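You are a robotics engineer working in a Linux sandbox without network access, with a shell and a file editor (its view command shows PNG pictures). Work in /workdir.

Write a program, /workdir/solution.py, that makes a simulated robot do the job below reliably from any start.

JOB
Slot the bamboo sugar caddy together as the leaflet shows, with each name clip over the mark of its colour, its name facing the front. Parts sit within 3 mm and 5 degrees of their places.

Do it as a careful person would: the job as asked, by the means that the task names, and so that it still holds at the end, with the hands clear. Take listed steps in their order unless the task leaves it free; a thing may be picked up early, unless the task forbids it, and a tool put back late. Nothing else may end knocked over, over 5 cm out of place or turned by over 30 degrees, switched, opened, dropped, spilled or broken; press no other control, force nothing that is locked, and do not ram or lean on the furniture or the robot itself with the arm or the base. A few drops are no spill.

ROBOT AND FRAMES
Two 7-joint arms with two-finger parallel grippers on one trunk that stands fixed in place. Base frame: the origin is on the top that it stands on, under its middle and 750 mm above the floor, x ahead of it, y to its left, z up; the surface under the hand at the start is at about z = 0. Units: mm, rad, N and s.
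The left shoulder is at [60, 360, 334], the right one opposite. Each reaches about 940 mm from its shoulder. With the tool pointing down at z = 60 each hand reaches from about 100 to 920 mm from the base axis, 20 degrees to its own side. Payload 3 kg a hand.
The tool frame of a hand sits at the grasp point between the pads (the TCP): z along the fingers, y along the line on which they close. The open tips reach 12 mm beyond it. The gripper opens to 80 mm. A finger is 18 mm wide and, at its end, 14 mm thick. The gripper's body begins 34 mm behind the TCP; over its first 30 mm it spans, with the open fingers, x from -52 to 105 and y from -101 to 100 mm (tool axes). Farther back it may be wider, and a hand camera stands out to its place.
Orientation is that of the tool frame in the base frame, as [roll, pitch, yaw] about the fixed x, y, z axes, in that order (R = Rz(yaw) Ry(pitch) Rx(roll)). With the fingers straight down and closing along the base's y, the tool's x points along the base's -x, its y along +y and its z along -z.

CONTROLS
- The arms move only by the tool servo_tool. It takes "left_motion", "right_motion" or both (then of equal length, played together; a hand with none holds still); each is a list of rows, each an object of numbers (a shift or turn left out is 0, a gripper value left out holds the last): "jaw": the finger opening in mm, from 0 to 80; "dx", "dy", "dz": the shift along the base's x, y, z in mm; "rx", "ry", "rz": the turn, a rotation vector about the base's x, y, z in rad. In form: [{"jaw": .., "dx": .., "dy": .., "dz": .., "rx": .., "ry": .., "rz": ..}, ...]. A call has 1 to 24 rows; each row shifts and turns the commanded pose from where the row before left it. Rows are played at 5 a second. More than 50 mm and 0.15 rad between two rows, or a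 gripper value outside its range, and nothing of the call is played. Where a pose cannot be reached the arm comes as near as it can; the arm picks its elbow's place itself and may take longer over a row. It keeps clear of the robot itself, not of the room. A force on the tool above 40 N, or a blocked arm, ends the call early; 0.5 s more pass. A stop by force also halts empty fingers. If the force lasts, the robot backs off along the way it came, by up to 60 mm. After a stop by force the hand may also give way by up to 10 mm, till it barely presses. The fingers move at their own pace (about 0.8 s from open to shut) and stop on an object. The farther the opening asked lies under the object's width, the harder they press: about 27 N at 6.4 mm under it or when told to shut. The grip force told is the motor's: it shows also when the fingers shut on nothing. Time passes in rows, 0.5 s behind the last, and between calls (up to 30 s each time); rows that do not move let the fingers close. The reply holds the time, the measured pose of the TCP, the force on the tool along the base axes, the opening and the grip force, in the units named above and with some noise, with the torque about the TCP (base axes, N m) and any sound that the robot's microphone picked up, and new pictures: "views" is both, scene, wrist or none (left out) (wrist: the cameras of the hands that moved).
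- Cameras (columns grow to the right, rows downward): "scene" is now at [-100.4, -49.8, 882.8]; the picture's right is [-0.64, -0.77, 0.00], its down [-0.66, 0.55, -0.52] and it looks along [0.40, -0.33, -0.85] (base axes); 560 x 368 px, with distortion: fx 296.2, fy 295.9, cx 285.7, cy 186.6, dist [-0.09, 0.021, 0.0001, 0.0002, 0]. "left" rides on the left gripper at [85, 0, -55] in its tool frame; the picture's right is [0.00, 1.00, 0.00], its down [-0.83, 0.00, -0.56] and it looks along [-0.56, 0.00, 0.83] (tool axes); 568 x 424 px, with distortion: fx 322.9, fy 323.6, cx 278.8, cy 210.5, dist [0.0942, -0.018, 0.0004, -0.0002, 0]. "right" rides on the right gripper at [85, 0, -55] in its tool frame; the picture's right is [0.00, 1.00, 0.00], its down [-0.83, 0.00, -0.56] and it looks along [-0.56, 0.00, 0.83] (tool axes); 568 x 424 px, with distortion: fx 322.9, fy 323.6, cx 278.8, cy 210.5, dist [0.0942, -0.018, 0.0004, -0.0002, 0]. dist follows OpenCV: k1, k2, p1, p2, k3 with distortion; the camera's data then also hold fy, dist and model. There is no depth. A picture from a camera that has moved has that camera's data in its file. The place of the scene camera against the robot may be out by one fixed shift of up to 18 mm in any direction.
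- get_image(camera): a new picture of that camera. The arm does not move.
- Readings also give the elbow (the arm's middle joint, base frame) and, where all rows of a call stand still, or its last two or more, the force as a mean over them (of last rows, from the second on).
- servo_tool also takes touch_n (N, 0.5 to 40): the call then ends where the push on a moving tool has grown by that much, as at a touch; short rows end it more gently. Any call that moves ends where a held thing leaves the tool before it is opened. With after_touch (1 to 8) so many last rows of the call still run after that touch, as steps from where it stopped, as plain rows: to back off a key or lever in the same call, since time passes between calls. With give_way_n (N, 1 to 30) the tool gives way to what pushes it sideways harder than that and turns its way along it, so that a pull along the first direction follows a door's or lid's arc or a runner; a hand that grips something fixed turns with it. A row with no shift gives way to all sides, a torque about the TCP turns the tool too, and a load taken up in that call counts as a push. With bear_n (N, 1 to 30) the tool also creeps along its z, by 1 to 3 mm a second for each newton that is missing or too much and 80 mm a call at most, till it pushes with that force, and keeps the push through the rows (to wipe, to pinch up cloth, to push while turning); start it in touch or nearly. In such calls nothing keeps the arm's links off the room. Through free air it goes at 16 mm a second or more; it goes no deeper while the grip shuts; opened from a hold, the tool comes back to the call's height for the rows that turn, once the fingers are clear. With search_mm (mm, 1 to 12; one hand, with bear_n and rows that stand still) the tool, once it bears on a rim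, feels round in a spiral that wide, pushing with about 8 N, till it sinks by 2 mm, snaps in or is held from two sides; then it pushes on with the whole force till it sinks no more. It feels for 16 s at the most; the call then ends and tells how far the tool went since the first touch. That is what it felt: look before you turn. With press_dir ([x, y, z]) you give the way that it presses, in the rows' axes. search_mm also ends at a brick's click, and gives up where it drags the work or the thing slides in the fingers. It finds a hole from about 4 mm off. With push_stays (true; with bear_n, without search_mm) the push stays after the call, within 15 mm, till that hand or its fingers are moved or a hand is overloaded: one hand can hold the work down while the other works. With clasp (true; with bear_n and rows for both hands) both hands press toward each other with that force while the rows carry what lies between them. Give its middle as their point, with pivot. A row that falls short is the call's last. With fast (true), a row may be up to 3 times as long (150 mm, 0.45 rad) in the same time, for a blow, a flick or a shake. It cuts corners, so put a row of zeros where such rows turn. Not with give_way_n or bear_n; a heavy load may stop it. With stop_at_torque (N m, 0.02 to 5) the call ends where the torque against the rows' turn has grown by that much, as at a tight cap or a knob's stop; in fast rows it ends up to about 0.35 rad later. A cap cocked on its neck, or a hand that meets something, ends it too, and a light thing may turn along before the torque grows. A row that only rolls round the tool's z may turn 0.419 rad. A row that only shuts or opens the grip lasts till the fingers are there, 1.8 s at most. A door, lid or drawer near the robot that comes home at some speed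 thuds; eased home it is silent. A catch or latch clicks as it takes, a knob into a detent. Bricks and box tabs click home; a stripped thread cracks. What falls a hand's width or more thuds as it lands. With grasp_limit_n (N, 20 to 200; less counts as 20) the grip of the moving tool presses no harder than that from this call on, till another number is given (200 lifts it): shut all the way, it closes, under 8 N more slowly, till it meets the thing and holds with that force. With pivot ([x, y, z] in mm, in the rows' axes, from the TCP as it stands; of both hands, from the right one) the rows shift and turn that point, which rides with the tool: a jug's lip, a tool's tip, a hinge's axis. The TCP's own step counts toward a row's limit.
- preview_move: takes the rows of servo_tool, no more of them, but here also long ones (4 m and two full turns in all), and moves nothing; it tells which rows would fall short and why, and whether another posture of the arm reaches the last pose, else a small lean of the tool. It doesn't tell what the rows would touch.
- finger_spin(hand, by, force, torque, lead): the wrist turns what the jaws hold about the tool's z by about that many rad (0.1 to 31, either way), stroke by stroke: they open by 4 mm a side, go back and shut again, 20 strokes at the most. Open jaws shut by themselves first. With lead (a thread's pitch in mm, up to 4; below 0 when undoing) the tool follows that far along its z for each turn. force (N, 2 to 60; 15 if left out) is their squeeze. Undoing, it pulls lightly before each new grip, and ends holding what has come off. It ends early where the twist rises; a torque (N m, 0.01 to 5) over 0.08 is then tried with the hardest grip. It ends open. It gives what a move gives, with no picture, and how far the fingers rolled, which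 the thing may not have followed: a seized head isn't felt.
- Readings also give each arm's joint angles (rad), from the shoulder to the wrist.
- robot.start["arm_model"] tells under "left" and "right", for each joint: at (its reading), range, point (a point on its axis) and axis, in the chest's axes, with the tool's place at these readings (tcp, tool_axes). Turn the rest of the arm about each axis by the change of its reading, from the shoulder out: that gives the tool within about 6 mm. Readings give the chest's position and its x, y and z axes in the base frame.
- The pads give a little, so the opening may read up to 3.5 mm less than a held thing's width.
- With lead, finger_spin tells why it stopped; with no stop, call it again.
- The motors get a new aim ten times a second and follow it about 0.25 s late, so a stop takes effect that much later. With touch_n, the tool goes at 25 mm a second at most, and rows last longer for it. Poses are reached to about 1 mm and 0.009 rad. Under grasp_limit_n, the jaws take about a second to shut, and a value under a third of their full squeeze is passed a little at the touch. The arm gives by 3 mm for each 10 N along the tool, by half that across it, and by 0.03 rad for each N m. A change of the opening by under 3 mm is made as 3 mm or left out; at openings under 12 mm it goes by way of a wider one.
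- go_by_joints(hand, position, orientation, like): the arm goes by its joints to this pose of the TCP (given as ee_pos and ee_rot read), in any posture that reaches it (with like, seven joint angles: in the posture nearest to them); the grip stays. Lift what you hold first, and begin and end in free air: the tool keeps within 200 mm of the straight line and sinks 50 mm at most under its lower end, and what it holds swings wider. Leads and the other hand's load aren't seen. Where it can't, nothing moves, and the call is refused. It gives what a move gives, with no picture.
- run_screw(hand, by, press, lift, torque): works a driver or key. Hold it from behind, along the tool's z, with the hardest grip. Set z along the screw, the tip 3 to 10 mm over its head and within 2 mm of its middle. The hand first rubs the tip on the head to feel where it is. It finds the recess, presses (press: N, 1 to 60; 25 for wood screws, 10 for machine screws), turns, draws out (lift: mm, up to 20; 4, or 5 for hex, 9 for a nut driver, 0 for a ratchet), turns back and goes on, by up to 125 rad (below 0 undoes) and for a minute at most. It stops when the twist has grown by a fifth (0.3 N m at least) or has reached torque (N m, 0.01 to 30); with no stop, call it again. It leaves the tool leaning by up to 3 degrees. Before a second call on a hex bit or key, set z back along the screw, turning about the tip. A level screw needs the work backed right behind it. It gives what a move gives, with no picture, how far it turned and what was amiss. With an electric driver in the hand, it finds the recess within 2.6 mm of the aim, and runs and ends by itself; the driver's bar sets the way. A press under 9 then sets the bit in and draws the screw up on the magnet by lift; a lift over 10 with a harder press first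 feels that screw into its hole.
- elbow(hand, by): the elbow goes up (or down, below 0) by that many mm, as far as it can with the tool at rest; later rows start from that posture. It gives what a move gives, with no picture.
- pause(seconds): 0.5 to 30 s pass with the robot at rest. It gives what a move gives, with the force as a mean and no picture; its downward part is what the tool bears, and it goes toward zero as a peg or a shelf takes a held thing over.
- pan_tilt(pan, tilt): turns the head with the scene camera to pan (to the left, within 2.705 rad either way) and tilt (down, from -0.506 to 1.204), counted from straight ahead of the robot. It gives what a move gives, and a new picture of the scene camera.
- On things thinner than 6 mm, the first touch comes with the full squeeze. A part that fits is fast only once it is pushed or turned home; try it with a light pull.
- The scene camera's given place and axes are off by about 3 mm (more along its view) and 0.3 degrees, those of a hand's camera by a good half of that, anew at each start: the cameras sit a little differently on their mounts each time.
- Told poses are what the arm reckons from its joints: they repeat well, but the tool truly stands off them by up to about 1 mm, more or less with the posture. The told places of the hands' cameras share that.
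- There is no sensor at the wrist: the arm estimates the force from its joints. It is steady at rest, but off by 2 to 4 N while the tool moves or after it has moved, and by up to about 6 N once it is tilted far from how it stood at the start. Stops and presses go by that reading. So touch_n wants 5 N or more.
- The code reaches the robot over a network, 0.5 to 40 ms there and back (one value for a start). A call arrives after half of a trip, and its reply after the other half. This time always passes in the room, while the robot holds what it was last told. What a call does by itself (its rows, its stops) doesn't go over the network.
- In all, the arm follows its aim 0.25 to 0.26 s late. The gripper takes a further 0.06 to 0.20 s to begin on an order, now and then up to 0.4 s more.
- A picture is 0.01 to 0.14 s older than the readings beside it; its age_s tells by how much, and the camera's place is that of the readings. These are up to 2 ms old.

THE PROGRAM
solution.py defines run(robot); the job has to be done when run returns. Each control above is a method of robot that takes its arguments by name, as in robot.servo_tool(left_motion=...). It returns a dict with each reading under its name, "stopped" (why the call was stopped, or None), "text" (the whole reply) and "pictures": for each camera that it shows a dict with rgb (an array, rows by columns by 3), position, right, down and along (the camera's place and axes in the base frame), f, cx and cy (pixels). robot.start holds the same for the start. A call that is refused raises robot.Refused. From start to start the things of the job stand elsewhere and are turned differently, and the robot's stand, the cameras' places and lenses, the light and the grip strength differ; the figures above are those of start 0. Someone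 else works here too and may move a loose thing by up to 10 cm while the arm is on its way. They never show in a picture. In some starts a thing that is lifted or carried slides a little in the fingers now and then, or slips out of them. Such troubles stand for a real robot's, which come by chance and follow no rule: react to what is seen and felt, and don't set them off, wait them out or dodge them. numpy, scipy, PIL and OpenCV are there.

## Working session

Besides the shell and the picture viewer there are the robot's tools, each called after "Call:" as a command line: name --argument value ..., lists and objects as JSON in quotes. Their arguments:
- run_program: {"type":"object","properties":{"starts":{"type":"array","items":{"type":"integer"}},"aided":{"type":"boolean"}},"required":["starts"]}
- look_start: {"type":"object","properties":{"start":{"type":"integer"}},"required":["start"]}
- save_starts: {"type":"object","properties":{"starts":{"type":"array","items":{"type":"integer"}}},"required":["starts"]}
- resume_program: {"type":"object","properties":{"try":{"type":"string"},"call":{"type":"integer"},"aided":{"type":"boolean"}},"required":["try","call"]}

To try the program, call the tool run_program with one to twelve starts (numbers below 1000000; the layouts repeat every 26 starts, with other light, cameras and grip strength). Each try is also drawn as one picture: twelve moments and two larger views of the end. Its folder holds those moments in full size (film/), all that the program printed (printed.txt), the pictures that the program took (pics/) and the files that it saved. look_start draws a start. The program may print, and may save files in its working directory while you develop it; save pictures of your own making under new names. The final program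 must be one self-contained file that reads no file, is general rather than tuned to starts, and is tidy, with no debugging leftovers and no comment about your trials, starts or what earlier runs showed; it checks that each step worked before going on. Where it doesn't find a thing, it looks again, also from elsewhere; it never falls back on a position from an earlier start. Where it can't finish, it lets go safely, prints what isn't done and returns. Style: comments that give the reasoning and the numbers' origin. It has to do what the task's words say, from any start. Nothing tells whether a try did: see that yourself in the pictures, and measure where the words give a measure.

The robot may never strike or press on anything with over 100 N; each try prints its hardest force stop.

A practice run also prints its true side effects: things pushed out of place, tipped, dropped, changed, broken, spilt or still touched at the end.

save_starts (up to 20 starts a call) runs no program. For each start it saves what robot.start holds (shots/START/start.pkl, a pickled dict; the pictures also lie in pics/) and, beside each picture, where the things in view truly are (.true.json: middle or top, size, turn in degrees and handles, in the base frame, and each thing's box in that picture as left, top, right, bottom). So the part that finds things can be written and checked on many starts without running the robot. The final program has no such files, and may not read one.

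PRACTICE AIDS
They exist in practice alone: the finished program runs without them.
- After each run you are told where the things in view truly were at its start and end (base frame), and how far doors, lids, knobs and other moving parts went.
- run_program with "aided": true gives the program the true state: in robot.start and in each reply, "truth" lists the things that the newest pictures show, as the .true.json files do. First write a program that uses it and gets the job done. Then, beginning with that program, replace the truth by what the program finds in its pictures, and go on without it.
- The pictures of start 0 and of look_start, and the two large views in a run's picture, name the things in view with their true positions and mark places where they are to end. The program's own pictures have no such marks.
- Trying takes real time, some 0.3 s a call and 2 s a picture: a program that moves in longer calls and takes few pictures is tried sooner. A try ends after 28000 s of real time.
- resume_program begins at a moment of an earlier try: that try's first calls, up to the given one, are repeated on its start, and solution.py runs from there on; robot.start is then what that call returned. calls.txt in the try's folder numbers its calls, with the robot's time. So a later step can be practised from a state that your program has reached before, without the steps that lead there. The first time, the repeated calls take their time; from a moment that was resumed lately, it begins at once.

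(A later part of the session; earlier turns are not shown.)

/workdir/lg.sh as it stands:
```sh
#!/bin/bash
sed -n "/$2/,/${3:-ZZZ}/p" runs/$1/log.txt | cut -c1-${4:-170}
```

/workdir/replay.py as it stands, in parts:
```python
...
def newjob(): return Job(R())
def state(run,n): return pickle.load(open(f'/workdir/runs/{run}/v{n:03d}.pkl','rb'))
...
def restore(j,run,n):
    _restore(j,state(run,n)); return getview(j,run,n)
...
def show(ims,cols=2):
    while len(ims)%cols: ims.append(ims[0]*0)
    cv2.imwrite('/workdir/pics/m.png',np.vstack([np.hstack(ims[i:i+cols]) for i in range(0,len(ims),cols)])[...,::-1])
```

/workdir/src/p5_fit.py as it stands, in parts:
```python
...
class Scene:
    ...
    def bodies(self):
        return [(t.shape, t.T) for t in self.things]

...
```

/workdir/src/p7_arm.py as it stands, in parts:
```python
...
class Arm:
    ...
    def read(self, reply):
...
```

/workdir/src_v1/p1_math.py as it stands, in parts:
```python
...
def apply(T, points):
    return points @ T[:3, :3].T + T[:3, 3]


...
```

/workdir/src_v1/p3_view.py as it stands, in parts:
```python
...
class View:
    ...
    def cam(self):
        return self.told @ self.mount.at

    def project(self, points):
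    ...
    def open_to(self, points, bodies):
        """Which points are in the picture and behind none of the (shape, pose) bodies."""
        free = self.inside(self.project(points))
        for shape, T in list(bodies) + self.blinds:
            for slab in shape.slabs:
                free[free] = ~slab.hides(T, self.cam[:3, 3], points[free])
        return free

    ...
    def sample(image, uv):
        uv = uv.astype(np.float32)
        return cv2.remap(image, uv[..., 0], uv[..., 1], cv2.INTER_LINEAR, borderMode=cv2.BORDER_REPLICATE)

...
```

View /workdir/pics/m.png

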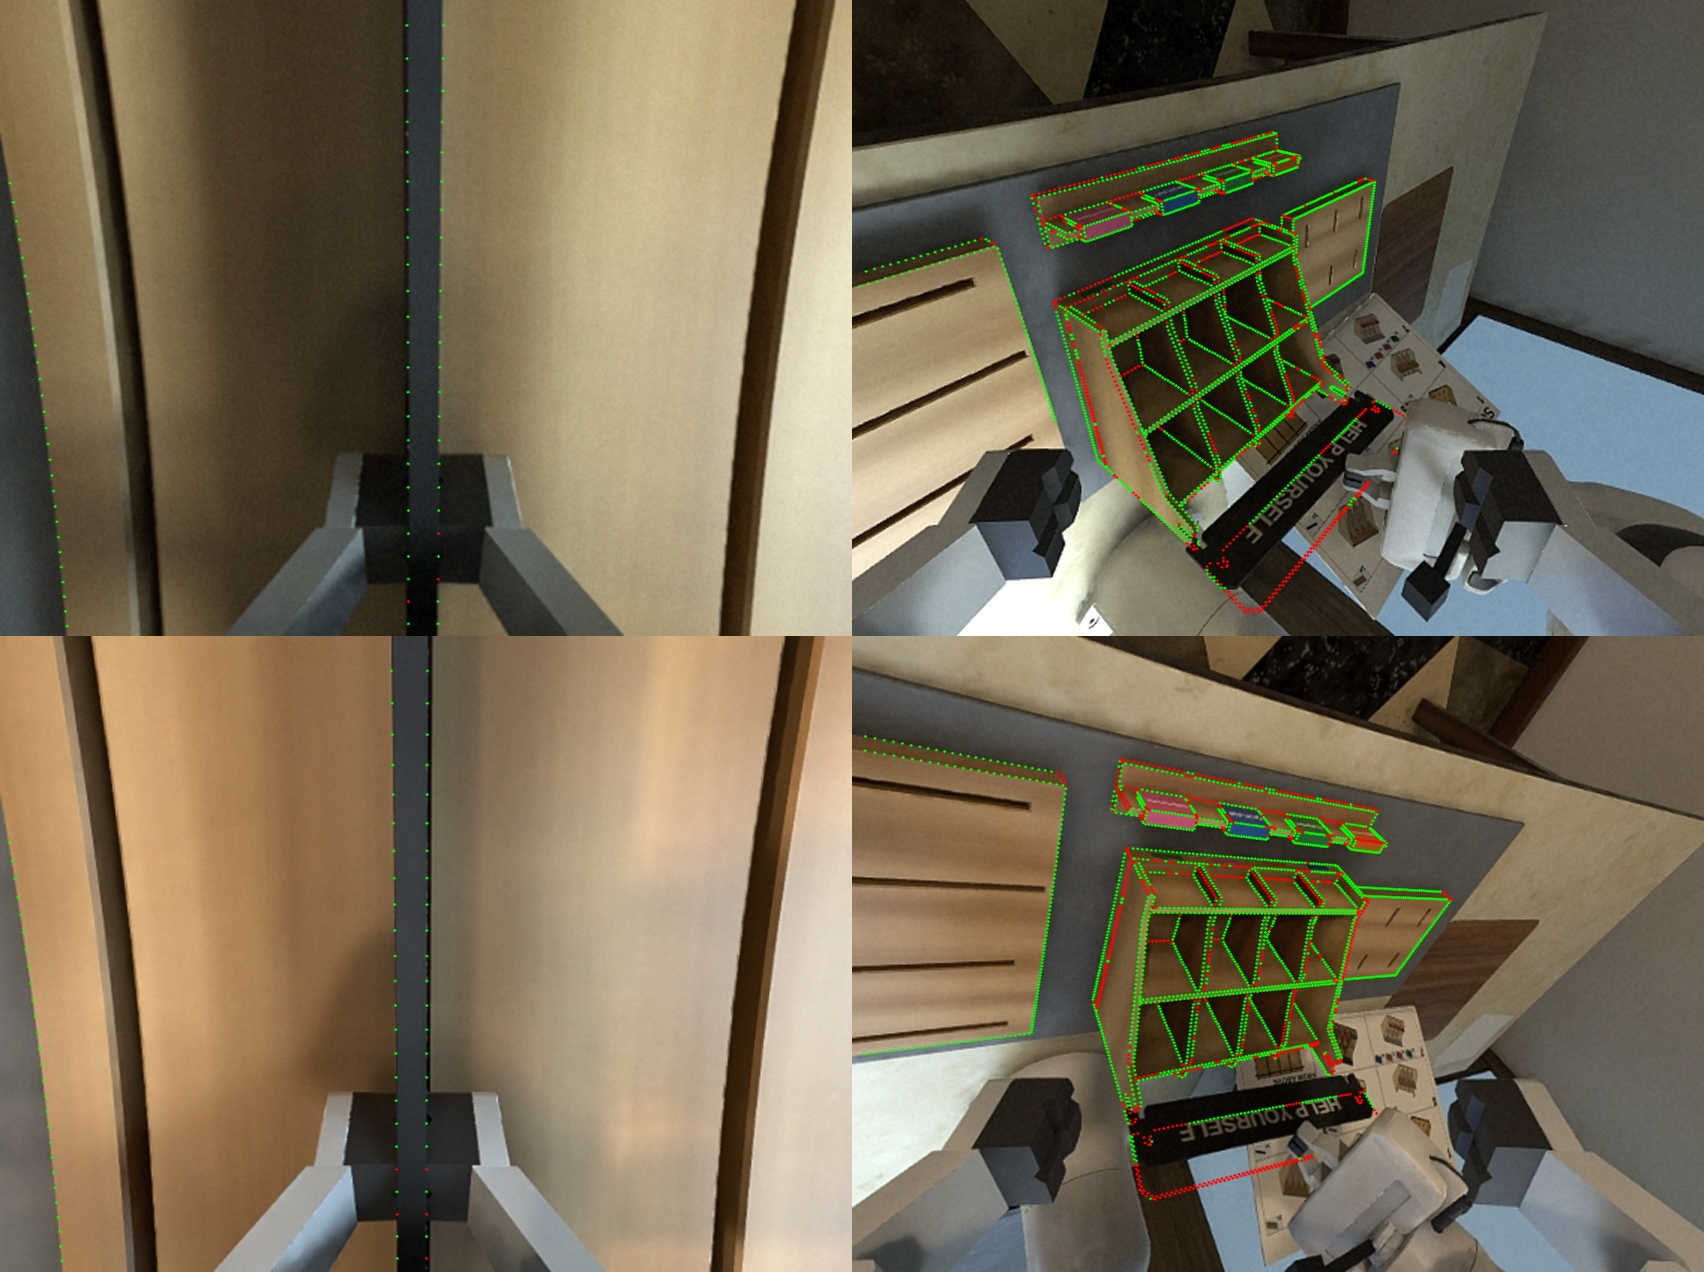

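```bash
cd /workdir && grep -h "== plan header" runs/013_*/log.txt | cut -c1-90; sed -n '212,222p' runs/013_start30/calls.txt | cut -c1-200; cat > solution.py <<'E'
def run(robot):
    for i in range(10):
        r = robot.servo_tool(right_motion=[{"dz": 3.0}])
        print(r["t"], r["right_ee_pos"], r["right_contact_force"], r["right_moment"], r["right_gripper_width"], r["right_grasp_force"], r["stopped"])
        r = robot.get_image(camera="right")
        print([(x["name"], x["centre"], x["tilt"]) for x in r["truth"] if "sign" in x["name"]])
E
```

```text
== plan header sign cost 7.9 fuss 3.7 short 0 [30. 0. 44.] lean 24 w 5.0 1.1s
== plan header sign cost 9.1 fuss 3.7 short 0 [30. 0. 44.] lean 24 w 5.0 1.4s
== plan header sign cost 3.3 fuss 1.4 short 0 [0. 0. 44.] lean 24 w 5.0 0.5s
== plan header sign cost 6.1 fuss 3.7 short 0 [30. 0. 44.] lean 24 w 5.0 0.9s
== plan header sign cost 6.2 fuss 3.7 short 0 [30. 0. 44.] lean 24 w 5.0 1.0s
== plan header sign cost 6.5 fuss 3.7 short 0 [30. 0. 44.] lean 24 w 5.0 1.5s
== plan header sign cost 4.8 fuss 1.4 short 0 [0. 0. 44.] lean 24 w 5.0 0.7s
== plan header sign cost 7.4 fuss 3.7 short 0 [30. 0. 44.] lean 24 w 5.0 1.7s
== plan header sign cost 6.3 fuss 3.7 short 0 [30. 0. 44.] lean 24 w 5.0 1.5s
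== plan header sign cost 7.1 fuss 3.7 short 0 [30. 0. 44.] lean 24 w 5.0 1.1s
== plan header sign cost 21.2 fuss 15.1 short 0 [60. 0. 51.] lean 32 w 5.0 2.2s
212 334.4 s pause
213 334.4 s get_image
214 336.4 s servo_tool
215 336.5 s get_image
216 339.4 s servo_tool
217 340.8 s servo_tool
218 340.8 s get_image
219 342.8 s servo_tool
220 345.6 s servo_tool
221 349.0 s go_by_joints
222 352.1 s go_by_joints
```

Call:
resume_program --try "013_start30" --call 218 --aided true

```text
start 30: the program ran to its end; ended at 349 s after 20 calls; force stops 0; side effects: header is still touched; picture: runs/014_start30/film.png
truly, at the start (base frame, mm): caddy base middle [380.0, -456.0, 84.0], turned 90.0 degrees; stepped fin middle [388.0, -791.0, 71.0], turned 180.0 degrees; stepped fin middle [388.0, -726.0, 71.0], turned 180.0 degrees; stepped fin middle [389.0, -661.0, 71.0], turned 180.0 degrees; low cross wall middle [527.0, -167.0, 38.0], turned 90.0 degrees; middle cross wall middle [377.0, -166.0, 51.0], turned 90.0 degrees; high cross wall middle [297.0, -165.0, 63.0], turned 90.0 degrees; header sign middle [457.0, -167.0, 40.0], turned 90.0 degrees; name clip middle [545.0, -442.0, 39.0], turned 90.0 degrees; name clip middle [544.0, -582.0, 39.0], turned 90.0 degrees; name clip middle [546.0, -372.0, 39.0], turned 90.0 degrees; name clip middle [545.0, -512.0, 39.0], turned 90.0 degrees; long grey board middle [410.0, -456.0, 4.0], turned 90.0 degrees; clip rail middle [545.0, -477.0, 28.0], turned 90.0 degrees; fin holder middle [388.0, -726.0, 17.0], turned 90.0 degrees; wall holder middle [412.0, -166.0, 17.0], turned 90.0 degrees
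truly, at the end (base frame, mm): caddy base middle [380.0, -456.0, 84.0], turned 90.0 degrees; stepped fin middle [381.0, -456.0, 69.0], turned 180.0 degrees; stepped fin middle [381.0, -398.0, 69.0], turned 180.0 degrees; low cross wall middle [463.0, -456.0, 49.0], turned 90.0 degrees; high cross wall middle [299.0, -455.0, 74.0], turned -90.0 degrees; header sign middle [457.0, -167.0, 63.0], turned 89.0 degrees; wall holder middle [412.0, -166.0, 17.0], turned 90.0 degrees; long grey board middle [410.0, -456.0, 4.0], turned 90.0 degrees; clip rail middle [545.0, -477.0, 28.0], turned 90.0 degrees
341.6 [457.8, -136.7, 59.8] [-2.3, 0.0, 1.0] [0.25, -0.28, 0.01] 4.6 35.6 None
[('header sign', [457.0, -167.0, 42.0], 0)]
342.4 [457.9, -136.8, 62.7] [-2.9, -0.3, 1.7] [0.29, -0.32, -0.05] 4.6 35.4 None
[('header sign', [457.0, -167.0, 45.0], 0)]
343.2 [457.8, -136.8, 66.1] [-1.5, 0.0, 0.5] [0.2, -0.19, -0.09] 4.6 34.3 None
[('header sign', [457.0, -167.0, 49.0], 0)]
344.0 [458.2, -136.7, 69.3] [-2.0, -0.2, -0.2] [0.18, -0.28, -0.08] 5.1 0.3 None
[('header sign', [458.0, -167.0, 45.0], 2)]
344.8 [457.9, -136.8, 71.9] [-2.8, -0.3, -0.6] [0.09, -0.27, 0.04] 4.5 34.9 None
[('header sign', [457.0, -167.0, 47.0], 2)]
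345.6 [458.0, -136.8, 75.3] [-3.0, -1.0, -0.8] [0.16, -0.3, 0.09] 4.5 35.1 None
[('header sign', [457.0, -167.0, 51.0], 2)]
346.4 [457.9, -136.8, 77.9] [-2.1, 0.1, -2.1] [0.06, -0.36, 0.04] 4.5 34.9 None
[('header sign', [457.0, -167.0, 54.0], 2)]
347.2 [457.8, -136.5, 80.9] [-2.0, -1.4, -1.7] [0.24, -0.27, -0.02] 4.5 35.0 None
[('header sign', [457.0, -167.0, 56.0], 2)]
348.0 [457.7, -136.7, 83.9] [-1.7, 0.3, -0.9] [0.05, -0.25, -0.07] 4.5 35.2 None
[('header sign', [457.0, -167.0, 59.0], 2)]
348.8 [457.8, -136.8, 87.2] [-2.0, 0.2, -0.9] [0.15, -0.23, -0.05] 4.5 35.0 None
[('header sign', [457.0, -167.0, 63.0], 2)]
```

```bash
cd /workdir && python3 - <<'E'
import re,glob
for f in sorted(glob.glob('runs/013_*/log.txt')):
    out=[]
    for l in open(f):
        m=re.match(r'\s+snap (fin \d|\w+ cross wall|header sign|name clip) \[(.*)\]',l)
        if m:
            v=[float(x) for x in m[2].split()]
            if abs(v[2])>=3 or abs(v[0])>=3 or (abs(v[4])>=1.3 and 'clip' not in m[1]) or abs(v[4])>4: out.append(f"{m[1][:6]}{v[0]:.0f},{v[2]:.0f},{v[4]:.1f}")
    print(f[5:16],' '.join(out[:14]))
E
grep -B14 -A12 "ENTER False" runs/013_start34/log.txt | grep -vE "fit camera|caddy base| view" | cut -c1-140; grep -B3 -A1 TROUBLE runs/013_start35/log.txt runs/013_start36/log.txt -h| cut -c1-140 | head -12; grep -B3 "fin holder" runs/013_start34/log.txt | grep "fit fin holder" | cut -c1-140
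```

```text
013_start26 fin 11,-3,-0.8 high c4,-7,-3.8 high c3,0,-0.4
013_start27 fin 11,-3,-0.4 name c0,3,-7.4 name c2,-3,5.6 name c-4,1,3.7
013_start28 middle-3,0,0.0 name c-4,0,0.0
013_start30 middle1,-10,-0.4 header0,4,-0.8 header1,-1,-1.7 header2,-2,-1.7
013_start31 
013_start32 name c-1,3,7.4 name c0,-3,-7.4
013_start33 
013_start34 fin 10,3,0.0
013_start35 fin 10,-3,-0.4 name c1,3,3.7 name c-3,0,5.6
013_start36 header3,2,-4.5
013_start39 fin 20,3,0.0
013_start41 header-2,4,2.5
  move [362.1 -488.3 110.6] err [0.8 -1. 0.3] [0. 0.1 -0.2] F [1.5 -1.1 0.4] [0.14, 0.16, -0.08] w 4.8
   snap camera [0. 0. 0. 0.2 0.1 0. ]
   snap fin 2 [1. 0. -2. 0. 0. 0.]
   fit fin 2 [0. 0.2 0. 0. 0. 0. ] 0.73of49 T [-0.7 -0.2 1. ] tilt 0/-0.1
   fit fin 2 [-0.6 0. 0.5 0. 0. 0. ] 0.76of48 0.76of146 T [-0.1 -0.2 0.5] tilt 0/-0.1
  move [362.2 -487.3 108.8] err [0.5 -0.5 0.1] [0. 0.1 -0.1] F [1.1 -0.8 1.2] [0.1, 0.08, 0.0] w 4.8
  move [362.2 -487.3 100.8] 15 err [0.9 0. 0.1] [0. 0.1 -0.1] F [1.7 -0.2 1.7] [0.09, 0.16, 0.0] w 4.8
  move [362.2 -487.3 100.8] 15 err [0.9 0. 0.2] [0. 0.1 -0.1] F [1.7 -0.4 1.7] [0.11, 0.15, 0.0] w 4.8
  move [362.2 -487.3 95.8] 15 err [0.6 -0.3 2.5] [0. 0.1 -0.1] F [-2.6 -1.3 7.5] [0.23, 0.02, -0.03] w 4.8
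  ENTER False
  move [362.2 -487.3 119.3] err [0.3 -0.2 -0.1] [0. 0.1 -0.1] F [2.3 0.7 0.6] [-0.05, 0.11, -0.14] w 4.8
   snap camera [0. 0. 0. 0. -0.1 0. ]
   fit fin 2 [0. 0.2 0. 0. 0. 0. ] 0.77of48 T [-0.7 -0.3 0.2] tilt 0/-0.1
   fit fin 2 [-0.1 0. 0.3 0. -0.1 0. ] 0.78of48 0.74of151 T [-0.6 -0.3 -0.1] tilt 0/-0.0
  move [362.1 -487.4 111.8] err [0.7 0. 0.2] [-0.1 0. -0.1] F [0.6 -1.9 1.8] [0.22, -0.12, -0.01] w 4.8
 view 4 right call 13 t 41.9
   snap clip rail [5. -7. 0. 0. 0. -0.]
   fit clip rail [-1.5 1.9 1.8 0. 0. -0.2] 0.72of555 agr 0.60 [492.6 -499.2 6.9] -90.5 T [-2.2 3.3 1.1] tilt 0/0.0
  TROUBLE the clip rail keeps moving
  swing right [387.4 -190.2 337.4] [0.39, -0.21, -0.02, 2.26, 0.19, 1.63, 0.33] dq 0.04 w 79.9
--
 view 9 right call 31 t 70.7
   snap caddy base [12. -12. 0. 0. 0. 2.1]
   fit caddy base [2.7 -2.1 -0.4 0. 0. -0.9] 0.27of514 agr 0.15 [327.3 -477.5 7.6] 1.3 T [0.5 -11.5 0.9] tilt 0/-0.0
  TROUBLE the caddy base keeps moving
  move [312.4 -405.5 332.7] err [-0.8 0. -0.3] [-0.2 -0.1 0. ] F [0.7 1.1 -0.9] [-0.21, 0.06, 0.2] w 4.7
--
   fit fin holder [0.4 0.8 0.2 0. 0. -0.1] 0.00of0 agr 0.66 [366.4 -759.4 8.2] -1.2 T [0.5 1.4 -0.2] tilt 0/-0.0
   fit fin holder [0. -0.5 -0.4 0. 0. -0.2] 0.75of629 agr 0.74 [366.4 -757.9 7.8] -1.0 T [0.6 -0.1 0.2] tilt 0/-0.0
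   fit fin holder [-0.2 -0.4 -0.3 0. 0. 0. ] 0.76of437 agr 0.74 [367.2 -757.4 7.6] -1.0 T [-0.2 -0.6 0.4] tilt 0/-0.0
   fit fin holder [-0.3 -0.1 0.2 0. 0. 0.1] 0.74of452 agr 0.71 [365.9 -757.5 7.7] -1.3 T [1. 0.5 0.3] tilt 0/-0.0
   fit fin holder [-0.1 -0.1 0.3 0. 0. 0.1] 0.81of374 agr 0.73 [366.9 -756.6 8. ] -1.2 T [0.1 -0.4 0. ] tilt 0/-0.0
   fit fin holder [0. 0.2 -0.4 0. 0. -0.1] 0.86of284 agr 0.83 [365.9 -755.4 7.7] -1.7 T [1.2 -0.5 0.3] tilt 0/-0.0
   fit fin holder [-0.1 0. -0.1 0. 0. 0.1] 0.86of235 agr 0.84 [366.7 -755.5 7.6] -1.6 T [0.3 -0.5 0.4] tilt 0/-0.0
```

```bash
cd /workdir && for s in 27 32; do echo "### $s"; ./lg.sh 013_start$s "== plan name" ZZZ 125 | grep -E "plan|name clip|ENTER| 15 err" | sed 's/name clip//; s/ F .*//' | tail -42; done
```

```text
### 27
   fit  [0. -0.1 0. 0. 0. 0.1] 0.58of63 T [0.6 1. -1.1] tilt 0/1.7
   fit  [0.4 0. -0.5 0. 1.6 0.3] 0.71of62 0.55of54 T [0.5 1. -0.6] tilt 0/0.1
  move [404.3 -377. 98.1] 15 err [-0.2 -0.3 0. ] [-0.1 -0.1 0.1]
  move [404.3 -377. 98.1] 15 err [-0.2 -0.4 0.1] [-0.1 -0.1 0.1]
  move [404.3 -377. 93.1] 15 err [-0.2 -0.4 0.3] [-0.1 -0.1 0.1]
  move [404.3 -377. 91.1] 15 err [0. -0.5 0.6] [-0.1 -0.1 0.1]
  move [404.3 -377. 77.1] 15 err [0. -0.6 0.6] [-0.1 -0.1 0.1]
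  ENTER True
   snap  [-4. 0. 1. 0. 3.7 0. ]
   fit  [-0.1 0.1 0.1 -0.1 0. 0. ] 0.83of65 0.49of66 T [3.9 0.5 -1. ] tilt 0/-3.7
== plan  cost 2.1 fuss 2.0 short 0 [0. 0. 1.] lean 0 w 11.5 0.3s
   fit  [0. 0.1 -0.1 -0.2 0. 0.1] 0.91of75 T [1. -0.3 -0.4] tilt 0/0.0
   fit  [0. -1.2 0. 0. 0. -0.2] 0.68of48 T [1. -0.1 -0.4] tilt 0/0.0
   snap  [1. 0. 0. 0. 0. 0.]
   fit  [0. 0.2 0. 0. 0. -0.2] 0.71of53 T [0.3 -0.2 -0.3] tilt 0/0.0
   fit  [-0.5 0. 0.1 0. 0.6 0. ] 0.75of53 0.47of51 T [0.9 -0.2 -0.5] tilt 0/-0.5
   snap  [2. 0. -2. 0. 0. 0.]
   fit  [0. -0.3 0. 0. 0. 0.3] 0.55of52 T [-1.4 0.7 0.8] tilt 1/0.2
   fit  [-1.2 0. 1.2 0. -0.5 0.1] 0.67of51 0.50of50 T [-0.2 0.8 -0.4] tilt 1/0.6
  move [408.9 -550.9 98.8] 15 err [0.7 -0.4 0.5] [-0.1 -0.2 0. ]
  move [408.9 -550.9 98.8] 15 err [0.7 -0.4 0.5] [-0.1 -0.2 0. ]
  move [408.9 -550.9 93.8] 15 err [0.3 -0.3 -0.2] [-0.1 -0.2 0. ]
  move [408.9 -550.9 91.8] 15 err [0.4 -0.2 0.4] [-0.1 -0.2 0. ]
  move [408.9 -550.9 73.8] 15 err [1. -0.1 1.6] [-0.1 -0.1 -0.1]
  ENTER True
   snap  [-2. 0. 0. 0. 1.9 0. ]
   fit  [-0.1 -0.1 0.5 0.1 0. 0. ] 0.78of66 0.58of63 T [1.8 0.3 -0.4] tilt 0/-1.8
== plan  cost 3.2 fuss 2.0 short 0 [0. 0. 1.] lean 0 w 11.5 0.5s
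   fit  [0.2 -0.1 0. 0.2 0. 0.1] 0.83of75 T [0.2 0.2 0.1] tilt 0/0.0
   fit  [0. 0. 0. 0. 0. 0.2] 0.74of55 T [0.2 0.2 0.1] tilt 0/0.0
   fit  [0. -0.1 0. 0. 0. -0.1] 0.77of55 T [0.3 -0.3 -0.3] tilt 0/-0.1
   fit  [0.5 0. 0.6 0. -0.7 0. ] 0.86of55 0.53of48 T [-0.3 -0.3 -1. ] tilt 0/0.6
   fit  [0. -0.2 0. 0. 0. -0.3] 0.85of55 T [-0.9 0.3 -1.7] tilt 1/0.1
   fit  [0.4 0. 0.1 0. -0.2 0. ] 0.87of55 0.53of47 T [-1.3 0.3 -1.7] tilt 1/0.3
  move [405.9 -434.4 96.1] 15 err [0.6 0.1 -0.4] [0.2 -0.1 0.1]
  move [405.9 -434.4 96.1] 15 err [0.6 0.1 -0.3] [0.2 -0.1 0.1]
  move [405.9 -434.4 91.1] 15 err [0.6 0. -0.2] [0.2 -0.1 0.1]
  move [405.9 -434.4 89.1] 15 err [0.7 0.1 -0.4] [0.2 -0.1 0.1]
  move [405.9 -434.4 71.1] 15 err [1. 0.3 3.1] [0. 0.2 0.2]
  ENTER True
   snap  [-1. 0. 0. 0. 0. 0.]
   fit  [0.5 -0.1 0.1 0. 0. 0.1] 0.81of71 0.56of55 T [-0.4 0.6 -0.1] tilt 0/-0.0
### 32
   fit  [-0.6 0.1 0.1 0. -0.2 0. ] 0.74of51 0.56of47 T [-0.4 0.4 -0.7] tilt 1/-1.6
  move [418.1 -394.5 99.1] 15 err [0. -0.2 0.1] [0.2 0. 0. ]
  move [418.1 -394.5 99.1] 15 err [0. -0.2 0.1] [0.2 0. 0. ]
  move [418.1 -394.5 94.1] 15 err [0.2 -0.7 0.1] [0.2 0. 0. ]
  move [418.1 -394.5 92.1] 15 err [0.1 -0.5 -0.1] [0.2 0. 0. ]
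  move [418.1 -394.5 78.1] 15 err [0.1 -0.7 0.3] [0.2 0. 0. ]
  ENTER True
   snap  [0. 0. 0. 0. -3.7 0. ]
   fit  [-0.3 0.1 0.1 0. -0.1 0.1] 0.85of65 0.51of71 T [-0.7 0.4 -0.5] tilt 0/3.8
== plan  cost 2.1 fuss 2.0 short 0 [0. 0. 1.] lean 0 w 11.5 0.3s
   fit  [-0.1 0. -0.1 -0.2 0. 0. ] 0.93of75 T [-0.2 0.7 -0.4] tilt 0/-0.0
   fit  [0. -0.9 0. 0. 0. 0.2] 0.75of59 T [-0.2 0.6 -0.4] tilt 0/-0.0
   fit  [0. -0.5 0. 0. 0. 0. ] 0.80of64 T [-0.4 1.2 -0.4] tilt 0/0.3
   fit  [0.2 0. -0.2 0. -0.5 0. ] 0.85of64 0.43of59 T [-0.6 1.2 -0.2] tilt 0/0.7
   snap  [0. 0. 1. 0. 0. 0.]
   fit  [0. 0.6 0. 0. 0. 0. ] 0.88of56 T [-1.1 0.6 -1.4] tilt 0/0.2
   fit  [-0.1 0. -0.2 0. -0.4 0. ] 0.92of55 0.41of50 T [-1.1 0.6 -1.2] tilt 0/0.5
  move [420.5 -566.6 97.7] 15 err [0.3 0.4 0.1] [-0.1 -0.2 0.2]
  move [420.5 -566.6 97.7] 15 err [0.3 0.4 0.2] [-0.1 -0.2 0.2]
  move [420.5 -566.6 92.7] 15 err [0.3 0.4 -0.4] [-0.1 -0.2 0.2]
  move [420.5 -566.6 90.7] 15 err [0.5 0.4 0. ] [-0.1 -0.2 0.2]
  move [420.5 -566.6 72.7] 15 err [0.6 0.3 2.6] [-0.1 0. 0.3]
  ENTER True
   snap  [-1. 0. -1. 0. 0. 0.]
   fit  [0.6 -0.4 0.5 -0.2 0. -0.1] 0.92of67 0.54of52 T [0.2 0.6 0.3] tilt 0/-0.0
== plan  cost 2.8 fuss 2.0 short 0 [0. 0. 1.] lean 0 w 11.5 0.4s
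   fit  [0. -0.1 -0.1 0. 0. 0.1] 0.86of75 T [0.9 0.2 0. ] tilt 0/0.0
   fit  [0. -0.4 0. 0. 0. 0. ] 0.79of51 T [0.9 0.6 0. ] tilt 0/0.0
   snap  [1. 0. 1. 0. -1.9 0. ]
   fit  [0. 0.2 0. 0. 0. 0.1] 0.67of53 T [0.2 0.1 -0.7] tilt 0/1.8
   fit  [0. 0. -0.3 0. 2. 0. ] 0.84of53 0.48of48 T [0.6 0.1 -0.4] tilt 0/-0.3
   snap  [-1. 0. 0. 0. 0. 0.]
   fit  [0. 0. 0. 0. 0. 0.] 0.71of53 T [0.8 -0.1 -0.9] tilt 0/-0.3
   fit  [0.2 0.1 -0.2 0. 0.3 0. ] 0.74of51 0.50of47 T [0.6 -0.1 -0.6] tilt 0/-0.5
  move [418.9 -451.6 98.6] 15 err [0.1 0. -0.4] [0.2 0.1 0. ]
  move [418.9 -451.6 98.6] 15 err [0.1 -0.1 -0.4] [0.3 0.1 0. ]
  move [418.9 -451.6 93.6] 15 err [-0.2 -0.1 -0.4] [0.3 0.1 0. ]
  move [418.9 -451.6 91.6] 15 err [-0.1 0.1 0.2] [0.3 0.1 0. ]
  move [418.9 -451.6 73.6] 15 err [0.3 -0.3 2. ] [0.3 0.2 0. ]
  ENTER True
   snap  [-2. 0. 0. 0. 3.7 0. ]
   fit  [-0.1 -0.3 0.1 0. 0. 0. ] 0.83of67 0.67of57 T [3.1 -0.5 -0.6] tilt 0/-3.7
```

```bash
cd /workdir && cat t_reach.py t_plan.py t_dbg.py; python3 t_plan.py 11 19; ls shots/11/pics | head
```

```text
import sys,time,json,glob,pickle,os
os.chdir('/tmp')
exec(''.join(open(f).read() for f in sorted(glob.glob('/workdir/src/p*.py'))))
np.set_printoptions(precision=2,suppress=True,linewidth=160)
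class R: pass
def setup(s):
    th={}
    for f in glob.glob(f'/workdir/shots/{s}/pics/*.true.json'):
        for t in json.load(open(f))['things']: th[t['name']]=t
    r=R(); r.start=pickle.load(open(f'/workdir/shots/{s}/start.pkl','rb'))
    j=Job(r); b=th['long grey board']; K=flat(*b['centre'][:2],8,b['yaw']-90)@flat(-30,0); b=th['caddy base']
    j.base.at=flat(*b['centre'][:2],8,b['yaw']-90); j.fin_holder.at=K@flat(10,-270); j.wall_holder.at=K@flat(29,290); j.rail.at=K@flat(165,-20,0,90)
    j.scene.things=[j.base,j.fin_holder,j.wall_holder,j.rail]+j.parts
    for c,i in zip(j.clips,(1,3,0,2)): c.seats=[flat(82,BAYS[i],66,90)]
    j.rear=(j.fin_holder.T[0,3]+j.wall_holder.T[0,3])/2-555
    return j
if __name__=='__main__':
  for s in range(26):
    j=setup(s); print(s,j.base.T[:2,3],round(heading(j.base.T)),j.wall_holder.T[:2,3],round(j.rear))
  for s in map(int,sys.argv[1:]):
    j=setup(s)
    for f in j.fins: f.on,f.at=j.base,f.seats[0]
    p=j.walls[0]; pts=j.obstacles(p); print('start',s)
    for x,deep in((0,8),(0,2),(29,9),(29,2),(-29,9),(-29,2),(87,9),(-87,9)):
        row=[]
        for lean in (0,16,24,32,40,48):
            g=Grip(0,tool_pose(x,100-deep,0,lean),5)
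            if gap(g.at,HOUSING,p.shape.points)<4: row.append('   --      '); continue
            a=j.landing(p,p.T,g,pts)[0]; b=min(j.landing(p,j.base.T@st,g,pts,(0,6,12,18,24,30))[0]-j.landing(p,j.base.T@st,g,pts,(0,6,12,18,24,30))[2] for st in p.seats)
            g=Grip(0,tool_pose(-x,100-deep,180,lean),5); a=min(a,j.landing(p,p.T,g,pts)[0])
            row.append(f'{a:5.1f}/{b:5.1f}')
        print(x,deep,*row)
import sys
args=sys.argv[1:]; sys.argv=sys.argv[:1]
src=open('/workdir/t_reach.py').read(); exec(src[:src.index("if __name__")])
for s in map(int,args):
    j=setup(s); out=[]; t0=time.time()
    got=[]
    j.lookout.swing=lambda q:(got.append(q),setattr(j.lookout,'q',q)); j.lookout.rest=lambda:None
    for p in j.parts:
        try: pl=j.plan(p)
        except Trouble as e: out.append(p.name[:3]+' NONE'); p.on,p.at=j.base,p.seats[0]; continue
        g=pl.grip.at; lean=math.degrees(math.asin(g[2,0]))
        j.arm.q=pl.place
        try:
            j.post_lookout(j.base.T@pl.seat); T=MIRROR@chain(got[-1])[0]@MIRROR; e=apply(T,EYE)-j.base.T[:3,3]; lo=f'{math.degrees(math.atan2(e[1],e[0])):.0f}/{norm(e[:2]):.0f}'
        except Trouble: lo='NOLOOK'
        out.append(f"{p.name[:3]} c{pl.cost:.0f} {'END' if pl.grip.width>20 else ''}x{abs(g[0,3]):.0f} d{p.bounds[1,2]-g[2,3]:.0f} l{lean:.0f} s{pl.short} L{lo}")
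        p.on,p.at=j.base,pl.seat
    print(s,f'{time.time()-t0:.0f}s',' | '.join(out),flush=True)
import sys
args=sys.argv[1:]; sys.argv=sys.argv[:1]
src=open('/workdir/t_reach.py').read(); exec(src[:src.index("if __name__")])
j=setup(int(args[0])); k=int(args[1])
for p in j.parts[:k]: p.on,p.at=j.base,p.seats[0]
p=j.parts[k]; pts=j.obstacles(p)
for g in sorted(p.grips,key=lambda g:g.fuss)[:int(args[2])]:
    row=[]
    for T,dr in [(p.T,0)]+[(j.base.T@s,p.drop) for s in p.seats]:
        tool=T@g.at; c=column(tool,150,j.rear)[0]; l=j.landing(p,T,g,pts,dr)
        row.append(f'col {c:5.1f} body {[round(gap(tool,HOUSING[i:i+1],pts)) for i in range(6)]} tips {gap(tool,finger_boxes(g.width+14),pts):.1f} => {l[0]:.1f} s{l[2]}')
    print(f'{g.fuss:.1f}',g.at[:3,3],g.at[:3,0],*row,sep=' | ')
11 17s fin c2 x0 d33 l16 s0 L25/411 | fin c6 x0 d33 l32 s0 L25/411 | fin c10 x0 d33 l40 s0 L25/411 | hig c3 x0 d8 l24 s26 L85/481 | mid c3 x0 d8 l24 s30 L85/411 | low c2 x0 d8 l16 s28 L85/411 | hea c2 x0 d10 l24 s0 L85/481 | nam c19 x0 d0 l32 s10 L85/411 | nam c18 ENDx0 d-8 l0 s2 L85/411 | nam c25 ENDx0 d-8 l25 s10 L70/411 | nam c9 x0 d0 l32 s10 L85/411
19 12s fin c0 x0 d33 l0 s0 L40/411 | fin c2 x0 d33 l8 s0 L40/411 | fin c4 x0 d33 l32 s0 L40/411 | hig c3 x0 d8 l24 s26 L85/481 | mid c2 x0 d8 l8 s28 L85/411 | low c1 x0 d8 l0 s28 L85/411 | hea c1 x0 d10 l16 s0 L85/481 | nam c5 x0 d0 l8 s0 L85/411 | nam c19 ENDx0 d-8 l10 s4 L85/411 | nam c22 ENDx0 d-8 l-18 s8 L85/411 | nam c1 x0 d8 l16 s10 L85/411
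000_left.json
000_left.png
000_left.true.json
000_right.json
000_right.png
000_right.true.json
000_scene.json
000_scene.png
000_scene.true.json
```

Call:
look_start --start 11

```text
t: 0.0
left_ee_pos: [582.8, -23.2, 324.3]
left_ee_rot: [-3.142, 0.0, 3.141]
left_contact_force: [0.0, 0.0, 0.0]
left_moment: [0.0, 0.0, 0.0]
left_gripper_width: 79.9
left_grasp_force: 0.1
left_joint angles: [0.565, 0.312, 0.077, 1.672, -0.026, 1.159, 0.649]
left_elbow: [205.1, 260.9, 609.9]
right_ee_pos: [337.1, -461.1, 277.5]
right_ee_rot: [3.141, 0.0, 3.141]
right_contact_force: [0.0, 0.0, 0.0]
right_moment: [0.0, 0.0, 0.0]
right_gripper_width: 79.9
right_grasp_force: 0.0
right_joint angles: [0.066, -0.841, -0.436, 2.89, -0.367, 1.072, -0.052]
right_elbow: [-123.0, -407.0, 601.1]
chest position: [0.0, -0.2, 333.9]
chest axes: [[1.0, 0.0, 0.0], [0.0, 1.0, 0.0], [0.0, 0.0, 1.0]]
head pan, tilt: [-0.567, 1.028]
pictures: runs/015_start11/pics/000_scene.png, runs/015_start11/pics/000_right.png, runs/015_start11/pics/000_left.png
```

View /workdir/runs/015_start11/pics/000_scene.png

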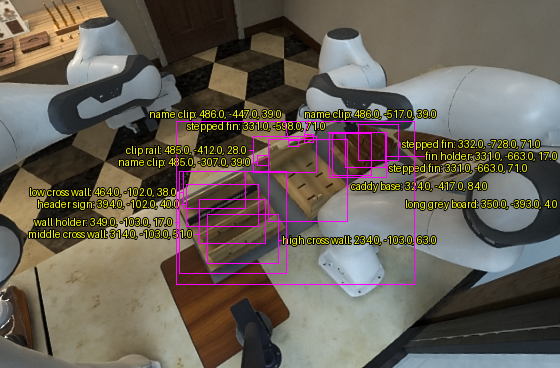

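```bash
cd /workdir && python3 t_dbg.py 11 8 26 | cut -c1-220; python3 t_reach.py | tr '\n' ';'
```

```text
0.0 | [ 0.  0. -3.] | [-1.  0.  0.] | col   0.0 body [0, 0, 22, 33, 37, 38] tips 0.0 => inf s0 | col   0.0 body [6, 4, 37, 40, 52, 78] tips 10.2 => 0.1 s2
0.0 | [ 0.  0. -3.] | [ 1. -0.  0.] | col   0.0 body [0, 0, 23, 23, 32, 38] tips 0.0 => inf s0 | col   2.9 body [6, 4, 36, 58, 53, 78] tips 10.2 => 3.0 s2
0.2 | [ 0.  0. -3.] | [-0.99  0.    0.14] | col   0.1 body [0, 0, 22, 37, 37, 25] tips 0.0 => inf s0 | col   0.0 body [3, 1, 33, 52, 56, 75] tips 10.2 => 0.7 s10
0.2 | [ 0.  0. -3.] | [ 0.99 -0.    0.14] | col   0.1 body [0, 0, 19, 26, 33, 50] tips 0.0 => inf s0 | col   7.9 body [2, 8, 32, 61, 57, 72] tips 10.2 => 8.7 s6
0.2 | [ 0.  0. -3.] | [-0.99  0.   -0.14] | col   0.1 body [0, 0, 21, 31, 35, 50] tips 0.0 => inf s0 | col   0.5 body [2, 8, 41, 24, 39, 72] tips 10.2 => 0.7 s6
0.2 | [ 0.  0. -3.] | [ 0.99 -0.   -0.14] | col   0.1 body [0, 0, 24, 20, 32, 25] tips 0.0 => inf s0 | col   0.1 body [3, 1, 40, 56, 49, 75] tips 10.2 => 0.8 s10
0.6 | [ 0.  0. -3.] | [-0.96  0.    0.28] | col   0.3 body [0, 0, 21, 43, 36, 10] tips 0.0 => inf s0 | col   0.0 body [0, 0, 29, 62, 58, 71] tips 10.2 => inf s0
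0.6 | [ 0.  0. -3.] | [ 0.96 -0.    0.28] | col   0.2 body [0, 0, 17, 27, 35, 60] tips 0.0 => inf s0 | col  18.2 body [0, 5, 26, 64, 58, 60] tips 10.2 => 20.0 s10
0.6 | [ 0.  0. -3.] | [-0.96  0.   -0.28] | col   0.2 body [0, 0, 21, 18, 31, 60] tips 0.0 => inf s0 | col   3.5 body [0, 5, 45, 8, 26, 60] tips 10.2 => 4.5 s10
0.6 | [ 0.  0. -3.] | [ 0.96 -0.   -0.28] | col   0.4 body [0, 0, 24, 8, 26, 10] tips 0.0 => inf s0 | col   0.0 body [0, 0, 43, 50, 45, 71] tips 10.2 => inf s0
1.4 | [ 0.  0. -3.] | [-0.91  0.    0.41] | col   0.7 body [0, 0, 12, 50, 35, 0] tips 0.0 => inf s0 | col   0.0 body [0, 0, 25, 67, 58, 69] tips 10.0 => inf s0
1.4 | [ 0.  0. -3.] | [ 0.91 -0.    0.41] | col   0.3 body [0, 0, 17, 30, 36, 54] tips 0.0 => inf s0 | col   4.3 body [0, 0, 17, 68, 58, 48] tips 7.2 => inf s0
1.4 | [ 0.  0. -3.] | [-0.91  0.   -0.41] | col   0.3 body [0, 0, 22, 5, 17, 54] tips 0.0 => inf s0 | col   4.6 body [0, 0, 49, 0, 12, 48] tips 7.2 => inf s0
1.4 | [ 0.  0. -3.] | [ 0.91 -0.   -0.41] | col   1.8 body [0, 0, 24, 0, 14, 0] tips 0.0 => inf s0 | col   0.0 body [0, 0, 47, 39, 41, 69] tips 10.0 => inf s0
2.0 | [0. 0. 1.] | [-1.  0.  0.] | col   0.0 body [0, 0, 22, 36, 40, 42] tips 0.0 => inf s0 | col   0.0 body [9, 8, 41, 44, 56, 82] tips 10.2 => 0.0 s0
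2.0 | [0. 0. 1.] | [ 1. -0.  0.] | col   0.0 body [0, 0, 26, 23, 33, 42] tips 0.0 => inf s0 | col   2.9 body [9, 8, 40, 61, 57, 82] tips 10.2 => 3.0 s0
2.2 | [0. 0. 1.] | [-0.99  0.    0.14] | col   0.1 body [0, 0, 22, 40, 39, 29] tips 0.0 => inf s0 | col   0.0 body [4, 4, 37, 55, 59, 79] tips 10.2 => 0.3 s8
2.2 | [0. 0. 1.] | [ 0.99 -0.    0.14] | col   0.1 body [0, 0, 21, 27, 34, 54] tips 0.0 => inf s0 | col   6.0 body [5, 11, 36, 64, 60, 75] tips 10.2 => 6.4 s2
2.2 | [0. 0. 1.] | [-0.99  0.   -0.14] | col   0.1 body [0, 0, 21, 34, 37, 54] tips 0.0 => inf s0 | col   0.5 body [5, 11, 45, 28, 43, 75] tips 10.2 => 0.6 s2
2.2 | [0. 0. 1.] | [ 0.99 -0.   -0.14] | col   0.1 body [0, 0, 26, 20, 32, 29] tips 0.0 => inf s0 | col   0.1 body [4, 4, 43, 59, 52, 79] tips 10.2 => 0.5 s8
2.6 | [ 0.  0. -3.] | [-0.85  0.    0.53] | col   1.4 body [0, 0, 3, 55, 33, 0] tips 0.0 => inf s0 | col   0.0 body [0, 0, 22, 71, 57, 66] tips 6.5 => inf s0
2.6 | [ 0.  0. -3.] | [ 0.85 -0.    0.53] | col   0.3 body [0, 0, 8, 34, 37, 49] tips 0.0 => inf s0 | col   3.7 body [0, 0, 8, 72, 55, 37] tips 3.8 => inf s0
2.6 | [0. 0. 1.] | [-0.96  0.    0.28] | col   0.3 body [0, 0, 22, 47, 38, 14] tips 0.0 => inf s0 | col   0.0 body [0, 1, 32, 66, 62, 75] tips 10.2 => 3.3 s10
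2.6 | [0. 0. 1.] | [ 0.96 -0.    0.28] | col   0.2 body [0, 2, 18, 28, 37, 64] tips 0.0 => inf s0 | col  18.1 body [1, 8, 30, 67, 62, 64] tips 10.2 => 19.6 s6
2.6 | [0. 0. 1.] | [-0.96  0.   -0.28] | col   0.2 body [0, 2, 22, 21, 33, 64] tips 0.0 => inf s0 | col   2.4 body [1, 8, 49, 12, 30, 64] tips 10.2 => 2.6 s6
2.6 | [0. 0. 1.] | [ 0.96 -0.   -0.28] | col   0.4 body [0, 0, 27, 12, 30, 14] tips 0.0 => inf s0 | col   0.0 body [0, 1, 47, 54, 48, 75] tips 10.2 => 3.3 s10
0 [ 276. -513.] -2 [ 315.12 -224.14] -259;1 [ 325. -464.] 1 [ 348.94 -174.06] -211;2 [ 361. -514.] 1 [ 384.94 -224.06] -175;3 [ 314. -422.] -2 [ 353.12 -133.14] -221;4 [ 380. -456.] 0 [ 409. -166.] -156;5 [ 368. -471.] -3 [ 412.18 -182.35] -167;6 [ 338. -480.] 0 [ 367. -190.] -198;7 [ 338. -501.] 2 [ 356.88 -210.21] -198;8 [ 362. -487.] -1 [ 396.06 -198.03] -173;9 [ 331. -476.] 0 [ 360. -186.] -204;10 [ 313. -463.] 0 [ 342. -173.] -222;11 [ 324. -417.] -87 [ 349. -103.] -216;12 [ 363. -469.] -2 [ 402.12 -180.14] -172;13 [ 298. -503.] 1 [ 321.94 -212.06] -238;14 [ 379. -517.] 1 [ 402.94 -227.06] -157;15 [ 310. -412.] 0 [ 339. -122.] -226;16 [ 392. -457.] 2 [ 410.88 -166.21] -144;17 [ 373. -495.] 1 [ 396.94 -205.06] -163;18 [ 326. -486.] 0 [ 355. -196.] -210;19 [ 362. -496.] -97 [ 401. -176.] -164;20 [ 340. -413.] 1 [ 362.94 -122.06] -197;21 [ 313. -456.] -1 [ 347.06 -166.03] -222;22 [ 328. -429.] -1 [ 362.06 -139.03] -207;23 [ 382. -460.] 2 [ 400.88 -169.21] -154;24 [ 318. -420.] 0 [ 347. -130.] -218;25 [ 328. -446.] -4 [ 340.94 -145.06] -219;
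```

```bash
cd /workdir && python3 - <<'E'
exec(open('/workdir/replay.py').read())
j=newjob(); out=[]
for run in ('013_start28','013_start41'):
    best={}
    for n in range(6,110):
        try: s=state(run,n)
        except Exception: break
        v=restore(j,run,n); sg=j.sign
        if sg.on is j.arm.hand: continue
        for side in (1,-1):
            P=apply(sg.T,np.array([(x,side*2.6,z) for x in range(-100,101,10) for z in (20,30,40)],float))
            eye=apply(inv(sg.T),v.cam[:3,3])-(0,0,30)
            sc=v.open_to(P,j.scene.bodies()).mean()*side*eye[1]/norm(eye)**2
            if sc>best.get(side,(0,))[0]:
                X,Z=np.meshgrid(np.arange(-135,135,.4)*-side,np.arange(58,-4,-.4))
                im=v.sample(v.rgb,v.project(apply(sg.T,np.stack([X,0*X+side*2.5,Z],-1))))
                best[side]=(sc,n,np.clip(im*230/np.percentile(im,99),0,255).astype(np.uint8))
    for side in (1,-1): print(run,side,best[side][:2]); out.append(best[side][2])
show(out)
E
```

```text
013_start28 1 (np.float64(0.0024579394683924265), 48)
013_start28 -1 (np.float64(0.0023797603675906466), 57)
013_start41 1 (np.float64(0.0025732482216091184), 48)
013_start41 -1 (np.float64(0.0021389096819535783), 58)
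```

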